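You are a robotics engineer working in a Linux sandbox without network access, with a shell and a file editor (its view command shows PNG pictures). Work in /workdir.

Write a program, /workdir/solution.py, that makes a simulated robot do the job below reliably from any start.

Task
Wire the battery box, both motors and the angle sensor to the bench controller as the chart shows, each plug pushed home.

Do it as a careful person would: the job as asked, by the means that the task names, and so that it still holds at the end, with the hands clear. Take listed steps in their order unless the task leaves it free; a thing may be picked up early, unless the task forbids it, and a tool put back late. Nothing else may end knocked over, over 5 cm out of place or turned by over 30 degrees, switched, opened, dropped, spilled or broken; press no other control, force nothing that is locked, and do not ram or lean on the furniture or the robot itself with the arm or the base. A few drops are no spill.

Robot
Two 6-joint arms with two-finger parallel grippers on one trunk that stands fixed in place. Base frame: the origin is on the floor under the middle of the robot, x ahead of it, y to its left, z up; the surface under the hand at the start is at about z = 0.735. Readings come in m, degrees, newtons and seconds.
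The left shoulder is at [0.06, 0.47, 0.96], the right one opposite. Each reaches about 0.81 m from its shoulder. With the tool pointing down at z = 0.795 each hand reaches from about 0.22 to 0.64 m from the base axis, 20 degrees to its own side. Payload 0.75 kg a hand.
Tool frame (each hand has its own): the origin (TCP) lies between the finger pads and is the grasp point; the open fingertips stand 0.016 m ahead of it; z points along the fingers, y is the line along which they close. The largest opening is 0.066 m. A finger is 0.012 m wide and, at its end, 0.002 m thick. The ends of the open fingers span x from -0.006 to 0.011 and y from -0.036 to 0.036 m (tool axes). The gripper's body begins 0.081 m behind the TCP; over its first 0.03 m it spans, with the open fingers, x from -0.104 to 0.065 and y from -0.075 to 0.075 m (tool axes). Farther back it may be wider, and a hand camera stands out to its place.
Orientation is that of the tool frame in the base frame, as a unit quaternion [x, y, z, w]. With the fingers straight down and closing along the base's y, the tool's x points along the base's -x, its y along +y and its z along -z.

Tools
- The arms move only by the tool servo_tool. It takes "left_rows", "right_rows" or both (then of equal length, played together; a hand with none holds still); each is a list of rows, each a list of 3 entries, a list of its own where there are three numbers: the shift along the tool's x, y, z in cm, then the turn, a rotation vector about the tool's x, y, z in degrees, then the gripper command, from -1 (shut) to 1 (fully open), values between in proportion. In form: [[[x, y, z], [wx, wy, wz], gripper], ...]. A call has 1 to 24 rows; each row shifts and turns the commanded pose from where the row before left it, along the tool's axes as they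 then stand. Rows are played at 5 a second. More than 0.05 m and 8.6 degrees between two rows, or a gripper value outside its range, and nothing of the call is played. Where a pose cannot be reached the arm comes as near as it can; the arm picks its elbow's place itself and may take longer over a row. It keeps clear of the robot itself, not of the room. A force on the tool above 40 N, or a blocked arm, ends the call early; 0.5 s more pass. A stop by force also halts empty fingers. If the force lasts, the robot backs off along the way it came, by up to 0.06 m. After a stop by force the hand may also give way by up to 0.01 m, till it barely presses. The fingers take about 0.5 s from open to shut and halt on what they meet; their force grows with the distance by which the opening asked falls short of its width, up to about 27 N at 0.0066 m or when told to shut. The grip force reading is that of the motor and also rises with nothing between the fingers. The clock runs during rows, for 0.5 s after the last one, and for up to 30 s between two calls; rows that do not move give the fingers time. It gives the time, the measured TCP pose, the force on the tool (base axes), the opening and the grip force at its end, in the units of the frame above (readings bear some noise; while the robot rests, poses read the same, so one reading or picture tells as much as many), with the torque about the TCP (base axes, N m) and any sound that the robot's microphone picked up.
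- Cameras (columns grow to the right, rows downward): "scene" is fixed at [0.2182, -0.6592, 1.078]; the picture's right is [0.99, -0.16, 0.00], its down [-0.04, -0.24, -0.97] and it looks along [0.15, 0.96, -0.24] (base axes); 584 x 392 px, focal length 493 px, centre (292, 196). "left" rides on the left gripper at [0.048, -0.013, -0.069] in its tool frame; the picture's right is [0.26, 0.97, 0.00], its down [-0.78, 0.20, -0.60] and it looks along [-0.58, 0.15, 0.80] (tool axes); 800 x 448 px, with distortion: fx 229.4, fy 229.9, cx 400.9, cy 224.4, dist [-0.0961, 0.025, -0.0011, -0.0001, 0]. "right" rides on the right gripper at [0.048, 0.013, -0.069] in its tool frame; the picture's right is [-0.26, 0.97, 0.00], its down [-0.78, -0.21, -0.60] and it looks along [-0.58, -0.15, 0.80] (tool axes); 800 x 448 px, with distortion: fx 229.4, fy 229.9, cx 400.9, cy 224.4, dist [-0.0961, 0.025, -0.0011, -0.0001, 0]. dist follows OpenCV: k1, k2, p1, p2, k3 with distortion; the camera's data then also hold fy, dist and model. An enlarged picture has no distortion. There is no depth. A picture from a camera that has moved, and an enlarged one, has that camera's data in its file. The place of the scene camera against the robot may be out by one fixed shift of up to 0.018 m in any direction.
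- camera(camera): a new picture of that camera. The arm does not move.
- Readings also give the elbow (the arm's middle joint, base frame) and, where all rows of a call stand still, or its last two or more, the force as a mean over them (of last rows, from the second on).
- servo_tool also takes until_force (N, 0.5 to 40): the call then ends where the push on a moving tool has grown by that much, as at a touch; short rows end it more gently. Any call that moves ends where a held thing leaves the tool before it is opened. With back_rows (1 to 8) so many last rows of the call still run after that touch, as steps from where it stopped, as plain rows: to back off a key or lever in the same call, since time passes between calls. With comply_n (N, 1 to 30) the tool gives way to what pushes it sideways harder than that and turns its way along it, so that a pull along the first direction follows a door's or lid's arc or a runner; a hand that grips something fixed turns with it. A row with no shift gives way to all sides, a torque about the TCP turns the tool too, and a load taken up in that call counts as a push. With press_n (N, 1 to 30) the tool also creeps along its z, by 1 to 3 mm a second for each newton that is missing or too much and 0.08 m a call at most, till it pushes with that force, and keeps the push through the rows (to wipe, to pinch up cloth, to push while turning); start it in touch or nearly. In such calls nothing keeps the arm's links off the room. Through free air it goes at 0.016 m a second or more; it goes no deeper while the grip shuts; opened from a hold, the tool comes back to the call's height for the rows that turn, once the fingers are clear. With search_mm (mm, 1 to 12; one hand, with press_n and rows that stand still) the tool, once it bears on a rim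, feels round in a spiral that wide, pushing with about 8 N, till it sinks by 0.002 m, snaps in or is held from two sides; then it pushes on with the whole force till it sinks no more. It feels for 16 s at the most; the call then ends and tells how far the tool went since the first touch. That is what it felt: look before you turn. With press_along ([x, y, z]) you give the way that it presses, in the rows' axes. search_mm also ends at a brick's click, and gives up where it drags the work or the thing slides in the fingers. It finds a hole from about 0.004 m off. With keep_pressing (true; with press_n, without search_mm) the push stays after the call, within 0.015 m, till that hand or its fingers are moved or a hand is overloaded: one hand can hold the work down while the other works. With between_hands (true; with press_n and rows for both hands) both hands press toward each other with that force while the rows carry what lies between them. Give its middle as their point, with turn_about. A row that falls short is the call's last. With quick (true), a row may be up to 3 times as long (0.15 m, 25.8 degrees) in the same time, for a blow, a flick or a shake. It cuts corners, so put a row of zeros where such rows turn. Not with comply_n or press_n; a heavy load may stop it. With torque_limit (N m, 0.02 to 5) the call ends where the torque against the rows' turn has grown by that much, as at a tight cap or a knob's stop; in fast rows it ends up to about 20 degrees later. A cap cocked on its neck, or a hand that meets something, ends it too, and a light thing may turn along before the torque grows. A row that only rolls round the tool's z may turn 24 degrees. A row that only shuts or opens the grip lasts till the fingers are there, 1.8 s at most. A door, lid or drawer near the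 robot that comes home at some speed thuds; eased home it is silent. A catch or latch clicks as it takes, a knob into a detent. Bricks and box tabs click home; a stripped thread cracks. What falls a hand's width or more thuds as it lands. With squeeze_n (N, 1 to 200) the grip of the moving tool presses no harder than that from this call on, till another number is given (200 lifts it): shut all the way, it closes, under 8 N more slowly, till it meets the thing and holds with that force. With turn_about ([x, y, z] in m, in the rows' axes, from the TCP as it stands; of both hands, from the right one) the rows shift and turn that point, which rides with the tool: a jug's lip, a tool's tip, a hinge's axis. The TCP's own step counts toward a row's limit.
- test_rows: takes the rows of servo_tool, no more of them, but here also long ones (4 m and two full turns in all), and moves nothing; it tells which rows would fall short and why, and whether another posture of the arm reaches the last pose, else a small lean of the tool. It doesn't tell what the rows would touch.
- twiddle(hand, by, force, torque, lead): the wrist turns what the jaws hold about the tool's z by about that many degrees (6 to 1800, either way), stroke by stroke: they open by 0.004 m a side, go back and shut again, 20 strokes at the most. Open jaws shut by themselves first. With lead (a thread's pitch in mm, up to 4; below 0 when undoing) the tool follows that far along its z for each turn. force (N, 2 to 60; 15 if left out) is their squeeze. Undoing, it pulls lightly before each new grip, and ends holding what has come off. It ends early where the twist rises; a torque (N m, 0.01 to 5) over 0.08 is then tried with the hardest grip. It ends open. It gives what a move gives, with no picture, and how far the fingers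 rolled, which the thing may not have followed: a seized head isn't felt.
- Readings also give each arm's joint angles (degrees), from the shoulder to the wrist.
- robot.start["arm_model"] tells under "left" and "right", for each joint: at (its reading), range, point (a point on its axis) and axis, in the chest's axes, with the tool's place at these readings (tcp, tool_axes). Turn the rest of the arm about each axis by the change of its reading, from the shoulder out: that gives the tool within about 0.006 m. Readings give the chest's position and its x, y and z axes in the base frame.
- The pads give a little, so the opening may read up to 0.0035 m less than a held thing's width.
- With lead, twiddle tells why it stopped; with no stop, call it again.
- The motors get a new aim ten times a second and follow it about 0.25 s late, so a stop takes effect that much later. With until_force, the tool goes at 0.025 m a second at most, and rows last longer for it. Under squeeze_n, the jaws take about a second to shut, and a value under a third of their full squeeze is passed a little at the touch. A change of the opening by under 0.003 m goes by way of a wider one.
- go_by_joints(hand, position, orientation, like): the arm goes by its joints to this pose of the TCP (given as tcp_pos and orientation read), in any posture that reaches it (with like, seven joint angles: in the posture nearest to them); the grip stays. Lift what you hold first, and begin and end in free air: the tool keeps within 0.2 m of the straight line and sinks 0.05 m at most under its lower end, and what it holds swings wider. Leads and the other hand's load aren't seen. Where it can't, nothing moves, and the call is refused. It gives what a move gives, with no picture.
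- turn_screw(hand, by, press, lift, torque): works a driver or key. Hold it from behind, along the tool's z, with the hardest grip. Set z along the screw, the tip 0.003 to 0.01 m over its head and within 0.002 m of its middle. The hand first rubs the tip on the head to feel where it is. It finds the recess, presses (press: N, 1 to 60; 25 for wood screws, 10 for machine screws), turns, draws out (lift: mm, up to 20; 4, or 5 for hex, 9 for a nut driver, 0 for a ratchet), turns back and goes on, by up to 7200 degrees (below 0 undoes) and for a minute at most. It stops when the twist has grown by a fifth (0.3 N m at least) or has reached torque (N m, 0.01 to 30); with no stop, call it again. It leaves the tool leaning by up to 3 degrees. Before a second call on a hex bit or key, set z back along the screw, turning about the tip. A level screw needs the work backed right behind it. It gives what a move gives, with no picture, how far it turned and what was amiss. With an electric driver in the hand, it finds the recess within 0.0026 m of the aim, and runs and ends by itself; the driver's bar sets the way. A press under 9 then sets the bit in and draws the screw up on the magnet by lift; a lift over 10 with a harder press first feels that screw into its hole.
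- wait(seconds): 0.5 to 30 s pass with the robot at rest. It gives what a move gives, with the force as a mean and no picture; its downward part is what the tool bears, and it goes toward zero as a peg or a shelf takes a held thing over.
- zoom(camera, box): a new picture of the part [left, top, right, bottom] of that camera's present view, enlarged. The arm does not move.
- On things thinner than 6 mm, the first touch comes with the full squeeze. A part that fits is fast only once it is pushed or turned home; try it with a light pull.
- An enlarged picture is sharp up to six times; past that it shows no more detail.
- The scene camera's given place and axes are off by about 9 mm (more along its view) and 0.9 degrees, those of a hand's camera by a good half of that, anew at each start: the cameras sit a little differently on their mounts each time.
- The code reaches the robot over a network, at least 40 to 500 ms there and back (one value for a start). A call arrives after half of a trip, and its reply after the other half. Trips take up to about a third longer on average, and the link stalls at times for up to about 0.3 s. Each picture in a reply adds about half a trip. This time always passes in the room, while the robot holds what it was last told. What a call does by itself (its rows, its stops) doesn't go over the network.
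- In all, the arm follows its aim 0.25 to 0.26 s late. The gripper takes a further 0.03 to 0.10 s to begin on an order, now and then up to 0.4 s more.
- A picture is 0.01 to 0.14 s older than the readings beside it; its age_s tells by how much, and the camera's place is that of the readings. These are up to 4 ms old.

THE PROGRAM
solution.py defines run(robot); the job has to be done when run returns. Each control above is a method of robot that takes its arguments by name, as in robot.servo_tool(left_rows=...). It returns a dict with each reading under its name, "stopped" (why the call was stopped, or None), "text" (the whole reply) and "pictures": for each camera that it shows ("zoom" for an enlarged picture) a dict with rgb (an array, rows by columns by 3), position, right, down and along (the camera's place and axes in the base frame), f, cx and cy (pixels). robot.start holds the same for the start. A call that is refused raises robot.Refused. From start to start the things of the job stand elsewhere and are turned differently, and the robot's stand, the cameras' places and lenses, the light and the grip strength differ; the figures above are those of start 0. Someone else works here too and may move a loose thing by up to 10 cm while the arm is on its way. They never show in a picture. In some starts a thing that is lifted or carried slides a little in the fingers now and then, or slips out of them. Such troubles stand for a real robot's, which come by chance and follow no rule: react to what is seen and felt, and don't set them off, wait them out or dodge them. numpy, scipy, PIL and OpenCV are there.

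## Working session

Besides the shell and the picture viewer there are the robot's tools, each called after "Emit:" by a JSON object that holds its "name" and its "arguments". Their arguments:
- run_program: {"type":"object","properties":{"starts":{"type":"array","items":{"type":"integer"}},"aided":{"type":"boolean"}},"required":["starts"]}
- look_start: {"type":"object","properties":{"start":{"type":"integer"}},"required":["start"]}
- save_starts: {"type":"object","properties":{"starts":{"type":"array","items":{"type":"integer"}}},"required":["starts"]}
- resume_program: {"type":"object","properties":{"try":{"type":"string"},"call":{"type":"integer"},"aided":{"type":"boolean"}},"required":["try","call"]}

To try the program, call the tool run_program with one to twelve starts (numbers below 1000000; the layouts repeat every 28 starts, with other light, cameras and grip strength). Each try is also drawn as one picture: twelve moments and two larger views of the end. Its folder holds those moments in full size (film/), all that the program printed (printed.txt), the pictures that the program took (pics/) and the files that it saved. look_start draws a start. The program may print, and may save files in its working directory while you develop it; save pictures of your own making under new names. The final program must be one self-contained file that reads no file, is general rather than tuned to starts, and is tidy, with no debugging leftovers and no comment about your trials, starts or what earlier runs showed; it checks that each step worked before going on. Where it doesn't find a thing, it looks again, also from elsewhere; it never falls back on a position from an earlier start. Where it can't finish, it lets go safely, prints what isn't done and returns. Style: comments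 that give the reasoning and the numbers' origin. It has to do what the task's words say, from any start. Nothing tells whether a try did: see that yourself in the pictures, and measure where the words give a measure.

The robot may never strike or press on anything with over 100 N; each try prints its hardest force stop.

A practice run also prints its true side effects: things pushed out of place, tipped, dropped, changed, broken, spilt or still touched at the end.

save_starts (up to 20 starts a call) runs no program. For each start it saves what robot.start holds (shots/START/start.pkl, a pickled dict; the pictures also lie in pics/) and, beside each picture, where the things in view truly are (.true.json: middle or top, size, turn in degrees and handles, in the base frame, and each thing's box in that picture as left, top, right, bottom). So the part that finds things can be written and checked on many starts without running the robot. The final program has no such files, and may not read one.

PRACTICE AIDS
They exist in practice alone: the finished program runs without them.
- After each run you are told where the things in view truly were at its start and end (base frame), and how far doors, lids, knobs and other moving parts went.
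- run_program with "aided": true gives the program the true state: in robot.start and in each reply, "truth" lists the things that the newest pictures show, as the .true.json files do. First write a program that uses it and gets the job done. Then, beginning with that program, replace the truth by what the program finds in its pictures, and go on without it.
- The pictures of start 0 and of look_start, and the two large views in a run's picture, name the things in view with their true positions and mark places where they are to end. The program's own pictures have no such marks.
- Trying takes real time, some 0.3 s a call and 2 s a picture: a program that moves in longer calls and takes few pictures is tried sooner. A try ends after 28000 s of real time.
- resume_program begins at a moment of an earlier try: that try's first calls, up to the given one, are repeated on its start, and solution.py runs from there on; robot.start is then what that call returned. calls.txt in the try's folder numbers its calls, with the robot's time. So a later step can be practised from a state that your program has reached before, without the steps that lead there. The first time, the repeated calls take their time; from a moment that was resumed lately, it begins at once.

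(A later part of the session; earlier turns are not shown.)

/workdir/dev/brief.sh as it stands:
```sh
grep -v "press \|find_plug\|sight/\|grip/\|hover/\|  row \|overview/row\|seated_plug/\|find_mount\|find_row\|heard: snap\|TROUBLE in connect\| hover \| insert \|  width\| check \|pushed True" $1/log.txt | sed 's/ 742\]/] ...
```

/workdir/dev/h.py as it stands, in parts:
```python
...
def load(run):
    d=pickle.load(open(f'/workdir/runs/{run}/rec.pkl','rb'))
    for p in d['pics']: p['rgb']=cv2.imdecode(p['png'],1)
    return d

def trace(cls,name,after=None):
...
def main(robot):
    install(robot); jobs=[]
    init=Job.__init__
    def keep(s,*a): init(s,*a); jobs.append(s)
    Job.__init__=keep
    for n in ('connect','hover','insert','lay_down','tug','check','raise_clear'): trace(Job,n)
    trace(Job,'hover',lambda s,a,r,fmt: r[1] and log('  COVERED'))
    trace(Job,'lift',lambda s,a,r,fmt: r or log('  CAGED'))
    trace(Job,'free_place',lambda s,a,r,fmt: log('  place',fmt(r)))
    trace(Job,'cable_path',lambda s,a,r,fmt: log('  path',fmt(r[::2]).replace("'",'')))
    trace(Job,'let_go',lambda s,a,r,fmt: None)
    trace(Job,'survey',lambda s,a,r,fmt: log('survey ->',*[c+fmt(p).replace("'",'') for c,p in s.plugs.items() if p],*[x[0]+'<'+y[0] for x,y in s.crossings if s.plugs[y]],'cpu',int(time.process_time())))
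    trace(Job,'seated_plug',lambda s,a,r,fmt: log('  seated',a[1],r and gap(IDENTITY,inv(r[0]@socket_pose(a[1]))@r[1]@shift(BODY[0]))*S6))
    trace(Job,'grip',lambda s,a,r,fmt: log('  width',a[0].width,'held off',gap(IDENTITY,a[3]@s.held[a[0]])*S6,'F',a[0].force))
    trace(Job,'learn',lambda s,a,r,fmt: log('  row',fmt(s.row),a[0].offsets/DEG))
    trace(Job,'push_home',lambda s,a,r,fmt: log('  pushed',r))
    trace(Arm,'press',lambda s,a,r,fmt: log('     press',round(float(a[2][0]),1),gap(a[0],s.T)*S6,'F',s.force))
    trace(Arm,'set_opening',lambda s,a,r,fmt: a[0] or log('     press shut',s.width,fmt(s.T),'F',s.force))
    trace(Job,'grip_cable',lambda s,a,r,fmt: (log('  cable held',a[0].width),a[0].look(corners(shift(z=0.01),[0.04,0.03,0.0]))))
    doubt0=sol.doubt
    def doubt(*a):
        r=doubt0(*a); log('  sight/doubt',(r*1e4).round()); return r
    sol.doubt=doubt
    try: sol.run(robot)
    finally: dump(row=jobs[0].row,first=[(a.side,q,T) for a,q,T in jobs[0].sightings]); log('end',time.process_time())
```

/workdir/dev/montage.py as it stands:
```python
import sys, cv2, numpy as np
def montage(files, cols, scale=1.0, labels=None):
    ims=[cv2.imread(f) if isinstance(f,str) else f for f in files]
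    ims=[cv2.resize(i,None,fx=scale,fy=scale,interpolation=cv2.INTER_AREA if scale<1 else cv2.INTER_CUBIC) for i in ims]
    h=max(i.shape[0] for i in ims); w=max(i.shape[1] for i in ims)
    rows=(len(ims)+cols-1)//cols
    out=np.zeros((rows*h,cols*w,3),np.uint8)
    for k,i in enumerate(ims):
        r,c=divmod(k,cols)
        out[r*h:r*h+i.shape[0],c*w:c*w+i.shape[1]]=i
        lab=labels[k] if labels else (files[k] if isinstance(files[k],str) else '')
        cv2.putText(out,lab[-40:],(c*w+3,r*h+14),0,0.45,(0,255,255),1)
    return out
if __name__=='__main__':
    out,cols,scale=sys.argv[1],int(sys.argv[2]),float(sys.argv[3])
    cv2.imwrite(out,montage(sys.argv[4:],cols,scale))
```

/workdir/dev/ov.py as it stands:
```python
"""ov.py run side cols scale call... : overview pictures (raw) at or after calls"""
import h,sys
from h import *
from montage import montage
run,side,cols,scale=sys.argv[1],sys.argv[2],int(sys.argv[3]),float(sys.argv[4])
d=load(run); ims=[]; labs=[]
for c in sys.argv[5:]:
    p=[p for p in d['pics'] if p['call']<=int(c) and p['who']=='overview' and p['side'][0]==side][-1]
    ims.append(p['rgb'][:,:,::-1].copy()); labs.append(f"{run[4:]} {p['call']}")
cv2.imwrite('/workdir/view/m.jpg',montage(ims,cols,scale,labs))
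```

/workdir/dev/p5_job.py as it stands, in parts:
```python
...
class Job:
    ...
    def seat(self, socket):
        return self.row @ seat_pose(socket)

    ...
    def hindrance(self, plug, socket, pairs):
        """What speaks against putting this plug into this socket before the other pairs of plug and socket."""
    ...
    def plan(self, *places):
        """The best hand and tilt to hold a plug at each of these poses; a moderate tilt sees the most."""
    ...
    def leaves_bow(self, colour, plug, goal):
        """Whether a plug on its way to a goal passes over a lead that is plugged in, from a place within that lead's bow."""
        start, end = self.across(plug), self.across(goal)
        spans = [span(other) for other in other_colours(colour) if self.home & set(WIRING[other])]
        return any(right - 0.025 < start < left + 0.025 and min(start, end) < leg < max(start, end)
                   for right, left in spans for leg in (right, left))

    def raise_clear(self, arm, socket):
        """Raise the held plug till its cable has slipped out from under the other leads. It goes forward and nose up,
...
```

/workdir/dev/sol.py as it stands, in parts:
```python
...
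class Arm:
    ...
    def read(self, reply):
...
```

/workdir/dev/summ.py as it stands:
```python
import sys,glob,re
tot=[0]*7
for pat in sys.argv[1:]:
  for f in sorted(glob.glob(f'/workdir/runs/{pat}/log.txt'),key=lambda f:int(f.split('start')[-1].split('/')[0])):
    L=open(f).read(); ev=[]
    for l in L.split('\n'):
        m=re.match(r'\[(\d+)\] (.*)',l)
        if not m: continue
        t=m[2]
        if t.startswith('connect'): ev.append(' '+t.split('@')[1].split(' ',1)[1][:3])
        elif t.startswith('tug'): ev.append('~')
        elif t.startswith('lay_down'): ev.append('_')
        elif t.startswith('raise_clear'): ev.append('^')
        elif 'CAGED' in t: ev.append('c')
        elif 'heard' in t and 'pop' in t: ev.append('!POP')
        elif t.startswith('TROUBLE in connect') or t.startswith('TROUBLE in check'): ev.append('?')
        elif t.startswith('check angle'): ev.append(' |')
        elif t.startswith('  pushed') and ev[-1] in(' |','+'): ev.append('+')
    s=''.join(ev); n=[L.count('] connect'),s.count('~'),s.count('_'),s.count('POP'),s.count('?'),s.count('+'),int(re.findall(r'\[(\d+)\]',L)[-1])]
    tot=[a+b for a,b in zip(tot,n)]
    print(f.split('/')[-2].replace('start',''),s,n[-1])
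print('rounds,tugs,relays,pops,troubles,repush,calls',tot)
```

View /workdir/view/m.jpg

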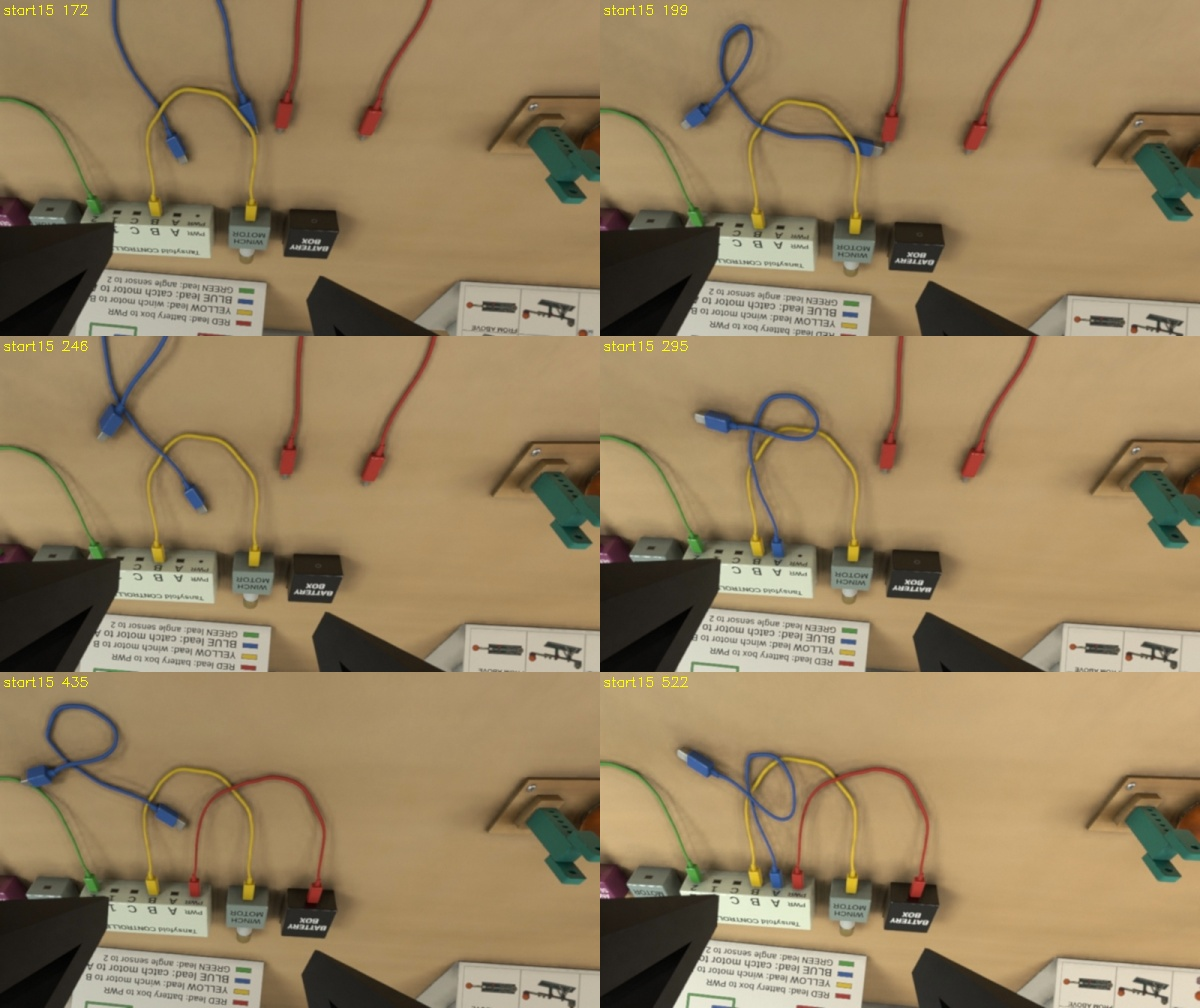

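```bash
cd /workdir/dev; python summ.py '029_*'; echo; python summ.py '016_*' '018_*' '020_*'; diff <(cat old20/p5_job.py) p5_job.py | head -250
```

```text
029_1  cat_ cat A PWR bat win_ win^ B_ B? 2 ang B~? B~!POP cat B~? B? B~!POP cat B? B~ B? B? B~ 609
029_2  cat_ cat A PWR bat win^ B ang 2 | 366
029_13  cat_ cat A PWR bat win^ B 2 ang^ | 399
029_14  cat_ cat win^ B ang 2 bat A PWR^ | 383
029_15  win B 2 ang cat^_ cat? A~ A cat? PWR bat cat? cat~!POP cat? A cat? cat~ cat? cat? cat~? cat? cat? cat~? 635
029_17  win_ win B 2 ang cat A bat PWR^ |++ 427
029_23  bat PWR cat A^ win^_ win? B win? 2^ ang win? win? |++ win? win? win~ win^_ win^_ win^_ win^_ win^_ win^_ 666
029_24  ang 2 cat A B win bat PWR |+ 363
029_26  cat A PWR bat win^_ win^ B ang 2^ | 384
029_34  bat PWR A cat win^ B~ ang 2 B? B^ |+++++ 508
029_35  win B 2 ang cat~ cat_ cat^ A PWR bat |+++ 444
029_37  cat A PWR bat win^ B ang 2^ |+ 358
rounds,tugs,relays,pops,troubles,repush,calls [148, 14, 17, 3, 25, 14, 5542]

016_1  PWR bat ang win_ win B 2? 2? 2~? cat? cat~? A 2? 2? cat~ cat 2~? 2~!POP 2 | cat |++ 618
016_2  ang PWR bat 2 cat_ A win B~ cat B_ B!POP!POP?_ B? B~? B | 555
016_3  ang bat PWR 2 cat_ A cat win~? win B~? B | 425
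016_4  2 ang win B~? Bc_ cat_ B A cat PWR bat | 459
016_10  bat PWR ang 2_ 2 A win cat_ B cat | 396
018_13  PWR bat 2 ang A win cat!POP_ B cat |++ A~? |++ A |+ 629
018_14  ang 2 PWR bat cat_ A cat win!POP B |++ cat | 487
018_15  2 ang bat_ win B cat_? A cat PWR bat |+ 434
018_16  2 ang bat PWR A win_ win cat B | 393
018_17  ang 2 bat PWR A win_ B win cat |+++ 439
018_18  2 ang cat A B win PWR bat | 350
018_19  ang PWR bat cat_ A cat win 2 B~ B | 387
018_20  bat 2 ang cat A PWR B win |+ 392
020_22  PWR bat cat A ang 2 win_ win Bc_ B~ B |+ 412
020_24  ang 2 bat cat A? A? PWR B win A? A? A~ A | 453
020_25  bat PWR win 2 ang B cat A |+ 391
020_26  ang PWR bat cat A win_ 2 B!POP win_ win |+++ ang~ ang~ ang |+ 562
020_27  2 ang bat PWR win B catc_ A cat | 369
020_28  cat A B win ang 2 PWR bat |++ 381
020_33  PWR bat 2 ang A win_ win cat B |+ 394
020_34  A bat PWR ang cat 2 win!POP B |++ cat_ cat | 463
020_35  A PWR bat 2 ang B cat? win cat!POP |+++ win |+++ 529
020_36  bat ang 2 A PWR win_ win B cat | 367
020_37  ang 2 A PWR bat cat win!POP B |+ cat | 453
020_39  A cat B win 2 ang PWR bat |+ 399
rounds,tugs,relays,pops,troubles,repush,calls [258, 16, 24, 9, 21, 33, 11137]
9c9
< HELD_WIDTH = (0.0138, 0.0168)  # a plug is 16 mm wide, and the pads give by about 1 mm
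---
> HELD_WIDTH = (0.0138, 0.0159)  # a plug is 16 mm wide, and the pads give by about 1 mm unless a cable is pinched too
45a46,50
> def span(colour):
>     """Where a lead's right and left socket lie along the row."""
>     return sorted(SOCKETS[socket] * MM for socket in WIRING[colour])
> 
> 
72a78
>         self.halfway = None  # the socket whose plug has just been laid down for a new grip
140a147,154
>     def across(self, T):
>         """How far a pose lies to the left of the controller's middle."""
>         return apply(inv(self.row), T[:3, 3])[1]
> 
>     def within_lead(self, T, socket):
>         """Whether the plug for a socket can be taken to a pose without pulling at its other end. A lead is 0.42 m long."""
>         return partner(socket) not in self.home or distance(T, self.seat(partner(socket))) < 0.3
> 
148c162
<         return [spot for spot in spots if (np.abs(apply(inv(self.row), spot)[:2] + [0.2, 0]) < [0.2, 0.5]).all()]
---
>         return [spot for spot in spots if (np.abs(apply(inv(self.row), spot)[:2] + [0.18, 0]) < [0.22, 0.5]).all()]
169a184,190
>     def vacant(self, socket, views):
>         """Whether the overviews show that a socket has lost its plug."""
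>         top = apply(self.seat(socket), np.array([(x, y, 7) for x in range(-10, 11, 4) for y in (-4, 0, 4)]) * MM)
>         shares = [picture.shows(COLOUR_OF[socket], apply(inv(tool), top)).mean() for _, picture, tool in views
>                   if picture.sees(picture.project(apply(inv(tool), top))).all()]
>         return max(shares, default=1) < 0.3
> 
173a195
>         self.home -= {socket for socket in self.home if self.vacant(socket, views)}
211,213c233,235
<     def hindrance(self, plug, socket):
<         """What speaks against putting this plug into this socket now rather than later."""
<         colour = COLOUR_OF[socket]
---
>     def barring(self, socket, plug):
>         """How much the cable from a socket will be in the way of taking up a plug. It hangs in a bow 0.17 m deep,
>         and over the first half of that it is high enough to get between the fingers."""
214a237,247
>         x, y, _ = apply(inv(self.row @ socket_pose(socket)), plug[:3, 3])
>         return np.interp(-x, (0.07, 0.1, 0.16, 0.18), (2, 1, 1, 0)) * np.interp(abs(y - inward * 2.2 * x * x), (0.018, 0.035), (1, 0))
> 
>     def hindrance(self, plug, socket, pairs):
>         """What speaks against putting this plug into this socket before the other pairs of plug and socket."""
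>         colour = COLOUR_OF[socket]
>         right, left = span(colour)
> 
>         def inside(T):
>             return right - 0.015 < self.across(T) < left + 0.015
> 
216,224c249,256
<         for other_colour, others in self.plugs.items():
<             for other in others:
<                 if other is not plug:
<                     # The cable will hang from the socket in a bow 0.17 m deep, and bar the way to plugs under it.
<                     x, y, _ = apply(inv(self.row @ socket_pose(socket)), other[:3, 3])
<                     if x > -0.16 and abs(y - inward * 2.2 * x * x) < 0.028:
<                         cost += 1 if x < -0.08 else 2
<                     if other_colour == colour and y * inward < 0:
<                         cost += 0.7  # the lead would be laid across itself
---
>         for other, goal in pairs:
>             if COLOUR_OF[goal] != colour:
>                 cost += sum(self.barring(end, other) for end in self.open_sockets(colour))
>                 # A lead with just one end in this bow would stay linked with it, if that end were then carried out.
>                 cost += 3 * (inside(other) and not inside(self.seat(goal)) and not all(map(inside, self.plugs[COLOUR_OF[goal]])))
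>             elif other is not plug:
>                 crossed = (self.across(other) - SOCKETS[socket] * MM) * (SOCKETS[partner(socket)] - SOCKETS[socket]) < 0
>                 cost += 1.5 * self.barring(socket, other) + 1.5 * crossed  # the lead would be laid across itself
265,266c297
<         if partner(socket) in self.home:
<             places = [place for place in places if distance(place, self.seat(partner(socket))) < 0.3]  # of a lead 0.42 m long
---
>         places = [place for place in places if self.within_lead(place, socket)]
321a353,371
>     def leaves_bow(self, colour, plug, goal):
>         """Whether a plug on its way to a goal passes over a lead that is plugged in, from a place within that lead's bow."""
>         start, end = self.across(plug), self.across(goal)
>         spans = [span(other) for other in other_colours(colour) if self.home & set(WIRING[other])]
>         return any(right - 0.025 < start < left + 0.025 and min(start, end) < leg < max(start, end)
>                    for right, left in spans for leg in (right, left))
> 
>     def raise_clear(self, arm, socket):
>         """Raise the held plug till its cable has slipped out from under the other leads. It goes forward and nose up,
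>         so that they slide off its stiff end, and the pull runs along it and does not turn it in the fingers."""
>         plug = arm.T @ self.held[arm]
>         forward = np.clip(self.room(plug) - 0.03, 0, 0.08)
>         for height, pitch in itertools.product((0.16, 0.12, 0.08), (30, 20, 10, 0)):
>             steep = plug @ pose(rot([0, -pitch * DEG, 0])) @ inv(self.held[arm])
>             way = [shift(forward / 2, 0, 0.02) @ steep, shift(forward, 0, height) @ steep]
>             if min(map(arm.ease, way)) > 0 and self.within_lead(way[-1], socket):
>                 arm.move(*way, stride=0.025)
>                 return
> 
555a606
>         self.halfway = None
568a620,621
>         elif self.leaves_bow(colour, plug, self.seat(socket) if place is None else place):
>             self.raise_clear(plan.arm, socket)
572a626
>             self.halfway = socket
576c630
<         options = []
---
>         pairs = []
579,581c633,641
<             options += zip(plugs, sockets) if len(plugs) == len(sockets) else itertools.product(plugs, sockets)
<         return min(options, default=None, key=lambda option: self.hindrance(*option) + distance(option[0], self.seat(option[1]))
<                    + 0.3 * (self.spare(option[:1], option[1]) < 0))
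---
>             pairs += zip(plugs, sockets) if len(plugs) == len(sockets) else itertools.product(plugs, sockets)
> 
>         def cost(plug, socket):
>             # A plug that was laid down halfway goes on first; a lead with a plug unseen waits, as its ends cannot be told apart.
>             unseen = len(self.open_sockets(COLOUR_OF[socket])) - len(self.plugs[COLOUR_OF[socket]])
>             effort = distance(plug, self.seat(socket)) + 0.3 * (self.spare([plug], socket) < 0)
>             return self.hindrance(plug, socket, pairs) + effort + 1.5 * unseen - 3 * (socket == self.halfway)
> 
>         return min(pairs, default=None, key=lambda pair: cost(*pair))
```

```bash
cd /workdir; sh dev/brief.sh runs/029_start1 170 | sed -n '11,62p' | grep -v ' path ' ; echo; sh dev/brief.sh runs/029_start23 150 | sed -n '9,62p' | grep -v ' path '
```

```text
[171] survey -> red[[471 315 740]@46] yellow[[ 462 -113 ]@24, [421 -18 741]@27] green[[ 357 -173  741]@-14, [400 -56 741]@-3] y<g cpu 60
[171] connect [471 315 740]@46 battery box
[209] survey -> yellow[[ 463 -112 ]@24, [421 -16 741]@27] green[[ 357 -171  741]@-14, [401 -54 741]@-3] y<g cpu 69
[209] connect [421 -16 741]@27 winch motor
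[209]   place [388  44]@30
[218] lay_down right [388  44]@30
[231] survey -> yellow[[ 463 -110 ]@19, [414  37 740]@45] green[[ 358 -170  741]@-14, [396 -51 740]@-4] y<g b<y cpu 75
[231] connect [414  37 740]@45 winch motor
[243] raise_clear left winch motor
[268] survey -> yellow[[ 469 -106  741]@-34] green[[ 357 -171  741]@-14, [415 -21 740]@6] b<y r<y cpu 86
[268] connect [ 469 -106  741]@-34 B
[268]   place [363 -66]@-30
[280] lay_down right [363 -66]@-30
[292] survey -> yellow[[403 -85 741]@-80] green[[ 358 -172  741]@-16, [415 -13 740]@10] y<g r<y b<y cpu 94
[292] connect [403 -85 741]@-80 B
[308] survey -> green[[ 355 -173  740]@-17, [413 -14 737]@10] y<g cpu 104
[308] connect [413 -14 737]@10 2
[351] survey -> yellow[[397 -94 746]@-156] green[[ 368 -180 ]@-54] y<g r<y b<y cpu 117
[351] connect [ 368 -180 ]@-54 angle sensor
[387] survey -> yellow[[ 401 -114  749]@-137] r<y b<y cpu 125
[387] connect [ 401 -114  749]@-137 B
[387] tug [ 401 -114  749]@-137 B
[387]   place [339 -34]@-30
[390] TROUBLE in grip_cable the yellow cable does not lie where it was seen
[390] TROUBLE in tug the yellow cable does not lie where it was seen
[402] survey -> yellow[[ 397 -117  752]@-136] r<y cpu 130
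[402] connect [ 397 -117  752]@-136 B
[402] tug [ 397 -117  752]@-136 B
[402]   place [439 -17]@-30
[409]   cable held 0.0025
[411]    ! None ['heard: pop']
[419] survey -> yellow[[405 -76 744]@52] blue[[ 514 -108  741]@-12] r<y y<b b<y g<b cpu 135
[419] connect [ 514 -108  741]@-12 catch motor
[465] survey -> yellow[[ 402 -114  733]@51] r<y b<y cpu 143
[465] connect [ 402 -114  733]@51 B
[465] tug [ 402 -114  733]@51 B
[465] TROUBLE in tug the yellow cable cannot be got at
[472] survey -> yellow[[ 396 -117  738]@54] r<y b<y cpu 147
[472] connect [ 396 -117  738]@54 B
[472]   place [339 -37]@-30
[485] survey -> yellow[[ 401 -111  739]@-128] r<y b<y cpu 156
[485] connect [ 401 -111  739]@-128 B
[485] tug [ 401 -111  739]@-128 B
[485]   place [439 -11]@-30
[492]   cable held 0.0026
[494]    ! None ['heard: pop']
[502] survey -> yellow[[403 -66 746]@46] blue[[ 515 -156  738]@-33] g<y g<b b<y cpu 163
[502] connect [ 515 -156  738]@-33 catch motor

[157] raise_clear right A
[199] survey -> yellow[[ 398 -218  741]@-13, [ 422 -114  741]@-14] green[[ 343 -373  740]@-16, [ 370 -271  741]@-15] cpu 55
[199] connect [ 422 -114  741]@-14 winch motor
[199]   place [362 -14]@30
[212] raise_clear right winch motor
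[213] lay_down right [362 -14]@30
[226] survey -> yellow[[ 391 -244  740]@-91, [378 -39 739]@59] green[[ 341 -375  739]@-16, [ 368 -274  740]@-16] cpu 68
[226] connect [378 -39 739]@59 winch motor
[226]   place [362   1]@30
[238] TROUBLE in grip the fingers shut to 12.6 mm, which is not the width of the yellow plug
[252] survey -> yellow[[ 389 -245  741]@-91, [377 -41 739]@56] green[[ 341 -376  738]@-14, [ 368 -274  739]@-15] cpu 77
[252] connect [ 389 -245  741]@-91 B
[290] survey -> yellow[[419 -39 743]@85] green[[ 345 -371  739]@-16, [ 368 -269  741]@-15] b<y cpu 89
[290] connect [419 -39 743]@85 winch motor
[290]   place [338 -19]@30
[302] TROUBLE in grip the fingers shut to 19.7 mm, which is not the width of the yellow plug
[317] survey -> yellow[[418 -40 738]@-91] green[[ 342 -375  738]@-14, [ 366 -274  739]@-15] b<y cpu 103
[317] connect [ 366 -274  739]@-15 2
[328] raise_clear right 2
[356] survey -> yellow[[410 -30 755]@92] green[[ 361 -376  740]@-73] b<y y<g g<y cpu 113
[356] connect [ 361 -376  740]@-73 angle sensor
[391] survey -> yellow[[407 -29 760]@93] b<y cpu 123
[391] connect [407 -29 760]@93 winch motor
[391]   place [338 -29]@30
[403] TROUBLE in grip the fingers shut to 19.5 mm, which is not the width of the yellow plug
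[416] survey -> yellow[[419 -43 738]@-87] b<y cpu 131
[416] connect [419 -43 738]@-87 winch motor
[429] survey -> cpu 139
[432]   seated angle sensor [-0.8 -0.5 -0.1  1.6  1.6  1.4]
[434]   seated catch motor [-0.3  0.3 -0.3  1.1  2.1 -2.6]
[436]   seated 2 [ 0.6  0.1 -0.3 -1.4  1.3 -0.2]
[438]   seated B [-0.3  0.1 -0.2  0.3  2.4 -0. ]
[440]   seated A [-0.9  0.  -0.1  0.1  3.5 -1.5]
[462]   seated A [-0.5 -0.1 -0.2  0.   1.4 -0.2]
[467]   seated PWR [-1.8 -0.4 -0.3 -0.2  2.2  2.2]
[489]   seated PWR [-0.5 -0.1 -0.1 -0.4  2.1  0.3]
[493]   seated winch motor None
[495]   seated battery box [-0.5 -0.3 -0.   0.4  3.8  1.8]
[504] survey -> yellow[[417 -31 744]@-79] b<y cpu 156
[504] connect [417 -31 744]@-79 winch motor
[511] survey -> yellow[[421 -27 741]@-82] cpu 162
[511] connect [421 -27 741]@-82 winch motor
[522] survey -> yellow[[415 -31 746]@92] b<y cpu 168
[522] connect [415 -31 746]@92 winch motor
[522] tug [415 -31 746]@92 winch motor
[522]   place [388 -71]@30
[528]   cable held 0.0019
[537] survey -> yellow[[402 -77]@40] cpu 171
[537] connect [402 -77]@40 winch motor
[537]   place [363 -17]@30
[549] raise_clear right winch motor
[550] lay_down right [363 -17]@30
[560] survey -> yellow[[405 -61 745]@56] cpu 179
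```

```bash
cd /workdir/dev; cat lay.py | head -30; python - <<'E'
import pickle,numpy as np
L=pickle.load(open('lay.pkl','rb'))
print(type(L), len(L))
k=list(L)[0] if isinstance(L,dict) else 0
print(L[k])
E
```

```text
import glob,re,json,pickle,numpy as np
out={}
for f in sorted(glob.glob('/workdir/runs/0[12]*/log.txt')):
    n=int(f.split('start')[-1].split('/')[0])%28
    L=open(f).read()
    m=re.search(r'survey -> (.*)',L); r=re.findall(r'  row \[ *(\d+) +(-?\d+)',L)
    if not m or not r: continue
    rx,ry=map(int,r[-1]); s=m[1]; d={}
    for c,body in re.findall(r'(red|yellow|blue|green)\[(.*?@-?\d+)\](?: |$)',s):
        d[c]=[(int(x)-rx,int(y)-ry,int(a)) for x,y,a in re.findall(r'\[ *(\d+) +(-?\d+) +\d+\]@(-?\d+)',body)]
    if sum(map(len,d.values()))==8: out[n]=(rx,ry,d,re.findall(r'\w<\w',s))
pickle.dump(out,open('lay.pkl','wb'))
for n in sorted(out):
    rx,ry,d,c=out[n]
    print(f'{n:2d} {rx} {ry:4d}',' | '.join(' '.join(f'{-x:3d},{y:4d}' for x,y,a in d[k])+f' @{d[k][0][2]:3d}' for k in('green','yellow','blue','red')),*c)
<class 'dict'> 27
(477, 115, {'red': [(-61, 272, -16), (-31, 374, -16)], 'yellow': [(-144, -9, -9), (-128, 95, -8)], 'blue': [(-46, -95, 8), (-63, 10, 8)], 'green': [(-132, -206, 25), (-176, -112, 26)]}, [])
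```

```bash
cd /workdir/dev; python lay.py; python ov.py 029_start23 r 2 0.7 199 226 290 537 560 600
```

```text
 0 477  115 132,-206 176,-112 @ 25 | 144,  -9 128,  95 @ -9 |  46, -95  63,  10 @  8 |  61, 272  31, 374 @-16
 1 539    9 189,-179 163, -76 @-13 |  84,-118 128, -22 @ 25 | 130,  37  80, 129 @-27 | 121, 247  74, 342 @-26 y<g
 2 488   10 139,-295  80,-208 @-34 | 122,-126 101, -22 @-12 |  84,  31  70, 135 @ -8 | 127, 190 173, 282 @ 19
 3 496   67  86,-265 134,-171 @ 26 | 132,-102 168,  -5 @ 20 | 129,  41 146, 139 @ -2 |  50,  87  80, 189 @ 15
 4 535   17  44,-344  76,-244 @ 17 | 111,-147  99, -42 @ -6 | 107,  12  74, 112 @-19 |  54, 236  35, 340 @ -8
 5 483   12  93,-216  79,-110 @  6 |  83,-159 114, -59 @ 16 | 128,  47 126, 152 @ -2 |  81,  93  90, 199 @  3 r<b g<y
 6 531   18 184,-216 179,-111 @  0 | 108,-150  98, -45 @ -4 |  77, -91  78,  13 @ -2 | 117, 186 134, 290 @  8 y<b y<g
 7 488   21  86,-338 106,-235 @ 10 |  90,-135 132, -38 @ 24 | 153,  34  94, 122 @-30 | 132, 213 120, 302 @ -2
 8 537   15  47,-300  55,-196 @  3 |  60,-162  66, -58 @  3 | 103,   7 115, 112 @  6 | 122, 183  71, 275 @-28
 9 480   16  98,-285  56,-190 @-24 | 133,-140  85, -45 @-27 | 113,   9 138, 113 @ 16 |  61, 246  48, 351 @ -6 y<b
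10 536   65 141,-273 183,-177 @ 23 | 103,-129 106, -26 @  1 |  98,  44 104, 148 @  3 | 192, 109 118, 195 @-29
11 486   65  90,-313 130,-215 @ 21 |  47, -31  57,  73 @  5 | 143, -87 105,  -3 @-15 |  77, 251  75, 357 @  0 y<b
12 531   69 132,-346  88,-252 @-25 |  57,-158  80, -56 @ 14 |  67,  37  97, 138 @ 16 | 121, 242  91, 344 @-16
13 495   71 169,-281 117,-190 @-28 |  83,-130 127, -37 @ 26 |  71,  48  91, 150 @ 11 |  92, 259  92, 365 @  1 g<y y<g
14 479   70 123,-310 104,-207 @-11 | 104,-145  67, -48 @-21 |  60,  48  74, 152 @  7 | 130,  94 154, 197 @ 11 r<b
15 480   71  45,-357  92,-262 @ 26 |  81,-143  53, -43 @-17 | 102,  53 144, 150 @ 23 | 144, 194 138, 299 @ -3
16 492   10  87,-207  47, -98 @-15 |  73,-148  94, -47 @ 12 | 122,  46 127, 151 @  2 |  78, 217  69, 322 @ -4
17 488    4  91,-321 108,-217 @  8 |  75,-159 119, -64 @ 25 | 120,  10 157, 108 @ 21 |  81, 197 110, 298 @ 15
18 489    6 138,-317 123,-213 @ -8 | 156,  -6 108,  80 @-21 | 107,  33 139, 144 @  2 |  87, 251 147, 338 @ 34 y<b b<y
19 542   15 138,-312 167,-210 @ 16 |  83,-105  84,  -2 @  1 | 128,  51 131, 156 @  2 |  86, 261  47, 360 @-21
20 531    8 206,-294 158,-201 @-27 |  92, -29  81,  74 @ -7 | 105,  26 104, 130 @  4 |  73, 204 123, 297 @ 28 y<b
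22 487  -38 199,-261 126,-190 @-41 | 106,-116 173, -33 @ 39 |  67,  56  52, 160 @ -9 |  58, 239  76, 343 @  9 y<g
23 538  -81 201,-294 173,-192 @-16 | 145,-138 121, -36 @-13 | 111,  69  95, 171 @ -9 |  51, 206  52, 311 @  0
24 485  -91  73,-314  79,-209 @  3 |  39, -10  92,  81 @ 30 |  77,  36  78, 140 @  0 | 191, 178 126, 260 @-38 y<b
25 493   19 118,-319 163,-224 @ 25 | 145,-105 124,  -3 @-13 |  54, -27 114,  60 @ 36 |  60, 204  66, 309 @  4 y<b
26 488  -91 101,-298  77,-196 @-15 |  60,-117  76, -14 @  9 |  88,  60  83, 164 @  0 | 120, 219 166, 312 @ 28 b<r
27 433   17  76,-199  70, -93 @  8 |  75,-154  95, -51 @ 11 |  97,  24  61, 123 @-21 | 131, 196  80, 288 @-29
```

View /workdir/view/m.jpg

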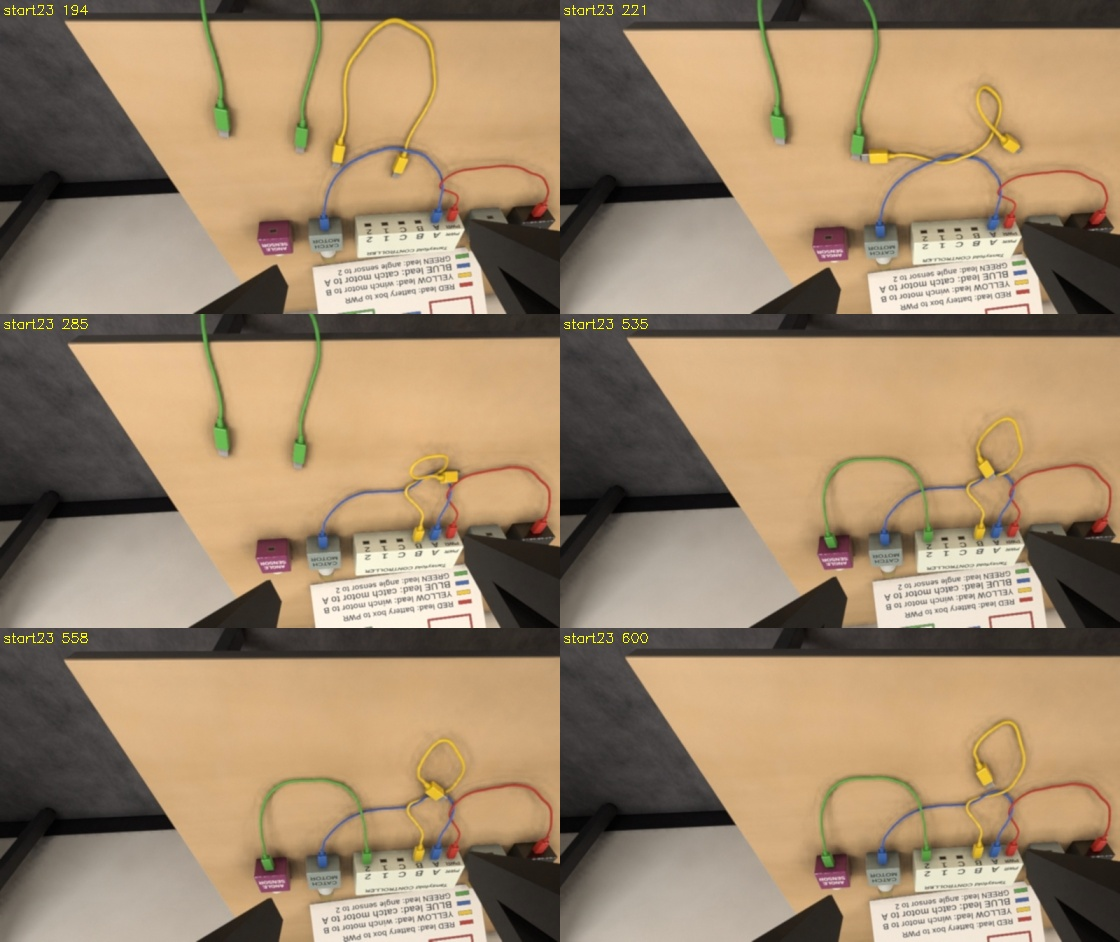

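```bash
cd /workdir/dev; grep -n "^\[29[2-9]\]\|^\[30[0-8]\]" ../runs/029_start1/log.txt | grep -v "find_plug\|overview" | cut -c1-170; python ov.py 029_start1 r 2 0.7 231 268 292 308 351 387
```

```text
261:[292] survey -> yellow[[403 -85 741]@-80] green[[ 358 -172  741]@-16, [415 -13 740]@10] y<g r<y b<y cpu 94
262:[292] connect [403 -85 741]@-80 B
263:[292] hover left yellow [403 -85 741]@-80 0.628
264:[295]   hover/plug: 12/111 change [ 1.2  1.5  1.7 -0.6  0.2 -3.7]
269:[295] TROUBLE in hover the yellow plug does not lie where it was seen
270:[295] TROUBLE in hover the yellow plug does not lie where it was seen
271:[295] TROUBLE in connect the yellow plug does not lie where it was seen
284:[308] survey -> green[[ 355 -173  740]@-17, [413 -14 737]@10] y<g cpu 104
285:[308] connect [413 -14 737]@10 2
286:[308] hover right green [413 -14 737]@10 0.349
```

View /workdir/view/m.jpg

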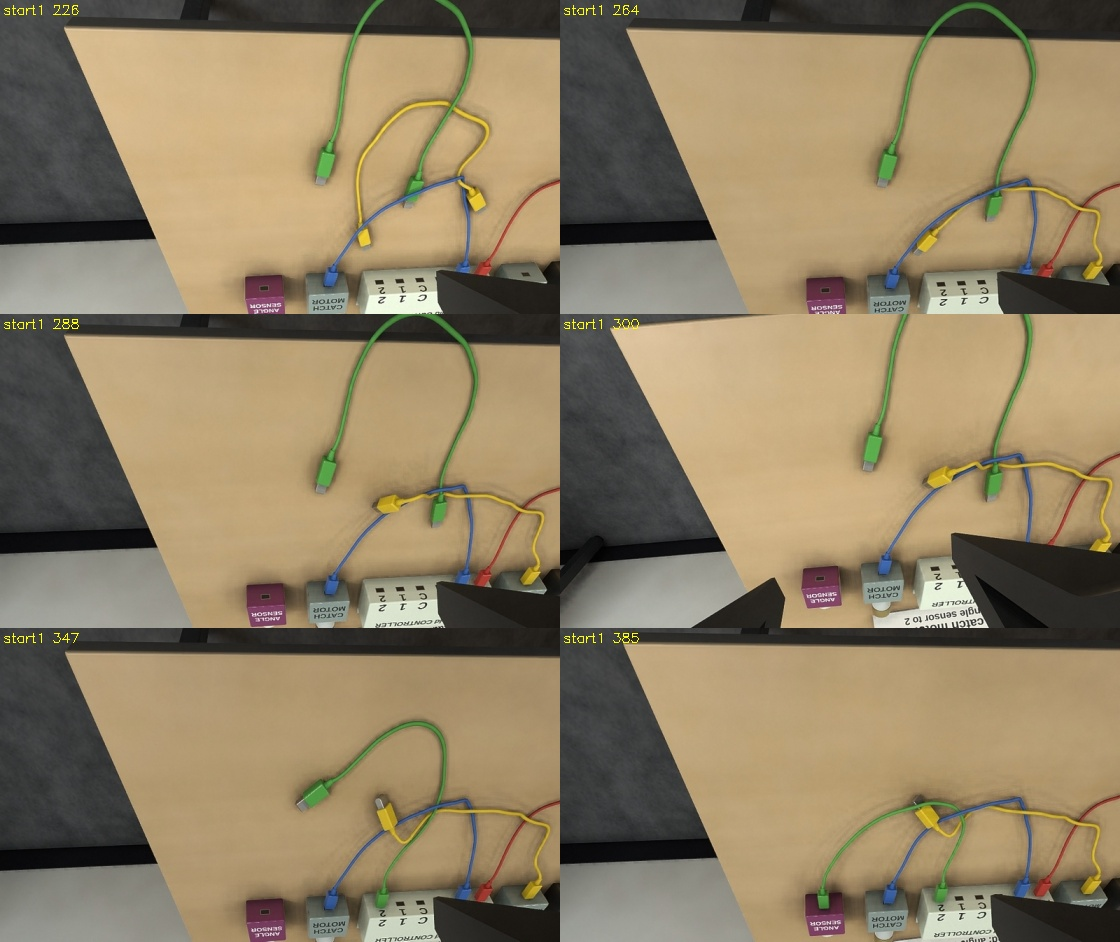

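```bash
cd /workdir/dev; mkdir -p old29; cp p?_*.py old29/; python - <<'E'
import re
new=open('p5_job.py').read(); old=open('old20/p5_job.py').read()
def body(s,name):
    m=re.search(r'    def '+name+r'\(.*?(?=\n    def |\n    # ----|\n\n\ndef )',s,re.S); return m[0]
def drop(s,name): return s.replace(body(s,name)+'\n','')
new=new.replace(body(new,'hindrance'),body(old,'hindrance'))
for n in ('barring','leaves_bow','raise_clear','across'): new=drop(new,n)
new=new.replace('''        elif self.leaves_bow(colour, plug, self.seat(socket) if place is None else place):
            self.raise_clear(plan.arm, socket)
''','')
new=new.replace("        self.halfway = None  # the socket whose plug has just been laid down for a new grip\n","").replace("        self.halfway = None\n","").replace("            self.halfway = socket\n","")
new=new.replace("# A plug that was laid down halfway goes on first; a lead with a plug unseen waits, as its ends cannot be told apart.","# A lead with a plug unseen waits, as its ends cannot be told apart.")
new=new.replace("self.hindrance(plug, socket, pairs) + effort + 1.5 * unseen - 3 * (socket == self.halfway)","self.hindrance(plug, socket) + effort + 1.5 * unseen")
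new=re.sub(r'def span\(colour\):.*?\n\n\n','',new,flags=re.S)
open('p5_job.py','w').write(new)
s=open('h.py').read()
s=s.replace("for n in ('connect','hover','insert','lay_down','tug','check','raise_clear'): trace(Job,n)","for n in ('connect','hover','insert','lay_down','tug','check','raise_clear','park'):\n        if hasattr(Job,n): trace(Job,n)")
open('h.py','w').write(s)
E
sh build.sh; diff old20/p5_job.py p5_job.py | grep -c '^[<>]'; python -c "import sol"; grep -n "def hindrance" -A22 p5_job.py; cat build.sh
```

```text
33
223:    def hindrance(self, plug, socket):
224-        """What speaks against putting this plug into this socket now rather than later."""
225-        colour = COLOUR_OF[socket]
226-        inward = np.sign(SOCKETS[partner(socket)] - SOCKETS[socket])
227-        cost = 0.8 * (partner(socket) not in self.home)  # a lead that is begun is best finished
228-        for other_colour, others in self.plugs.items():
229-            for other in others:
230-                if other is not plug:
231-                    # The cable will hang from the socket in a bow 0.17 m deep, and bar the way to plugs under it.
232-                    x, y, _ = apply(inv(self.row @ socket_pose(socket)), other[:3, 3])
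233-                    if x > -0.16 and abs(y - inward * 2.2 * x * x) < 0.028:
234-                        cost += 1 if x < -0.08 else 2
235-                    if other_colour == colour and y * inward < 0:
236-                        cost += 0.7  # the lead would be laid across itself
237-        # A loose lead that lies on top would be dragged along, so it goes first.
238-        loose = [other for other in other_colours(colour) if self.plugs[other]]
239-        cost += 0.9 * any((colour, other) in self.crossings for other in loose) + min(0.7, 5 * self.clutter(plug, [0.016, 0.014], loose))
240-        return cost + 0.7 * self.tries_at(plug, colour) + 0.2 * sum(socket == tried for tried, _ in self.tries)
241-
242-    def clearance(self, T, opening):
243-        """The distance from the fingers to the devices' fronts."""
244-        points = apply(inv(self.row) @ T, finger_points(opening))
245-        return -np.max(points[:, 0], where=points[:, 2] < 0.058, initial=-1)
cd /workdir/dev; cat p1_geometry.py p2_models.py p3_vision.py p4_arm.py p5_job.py > sol.py
```

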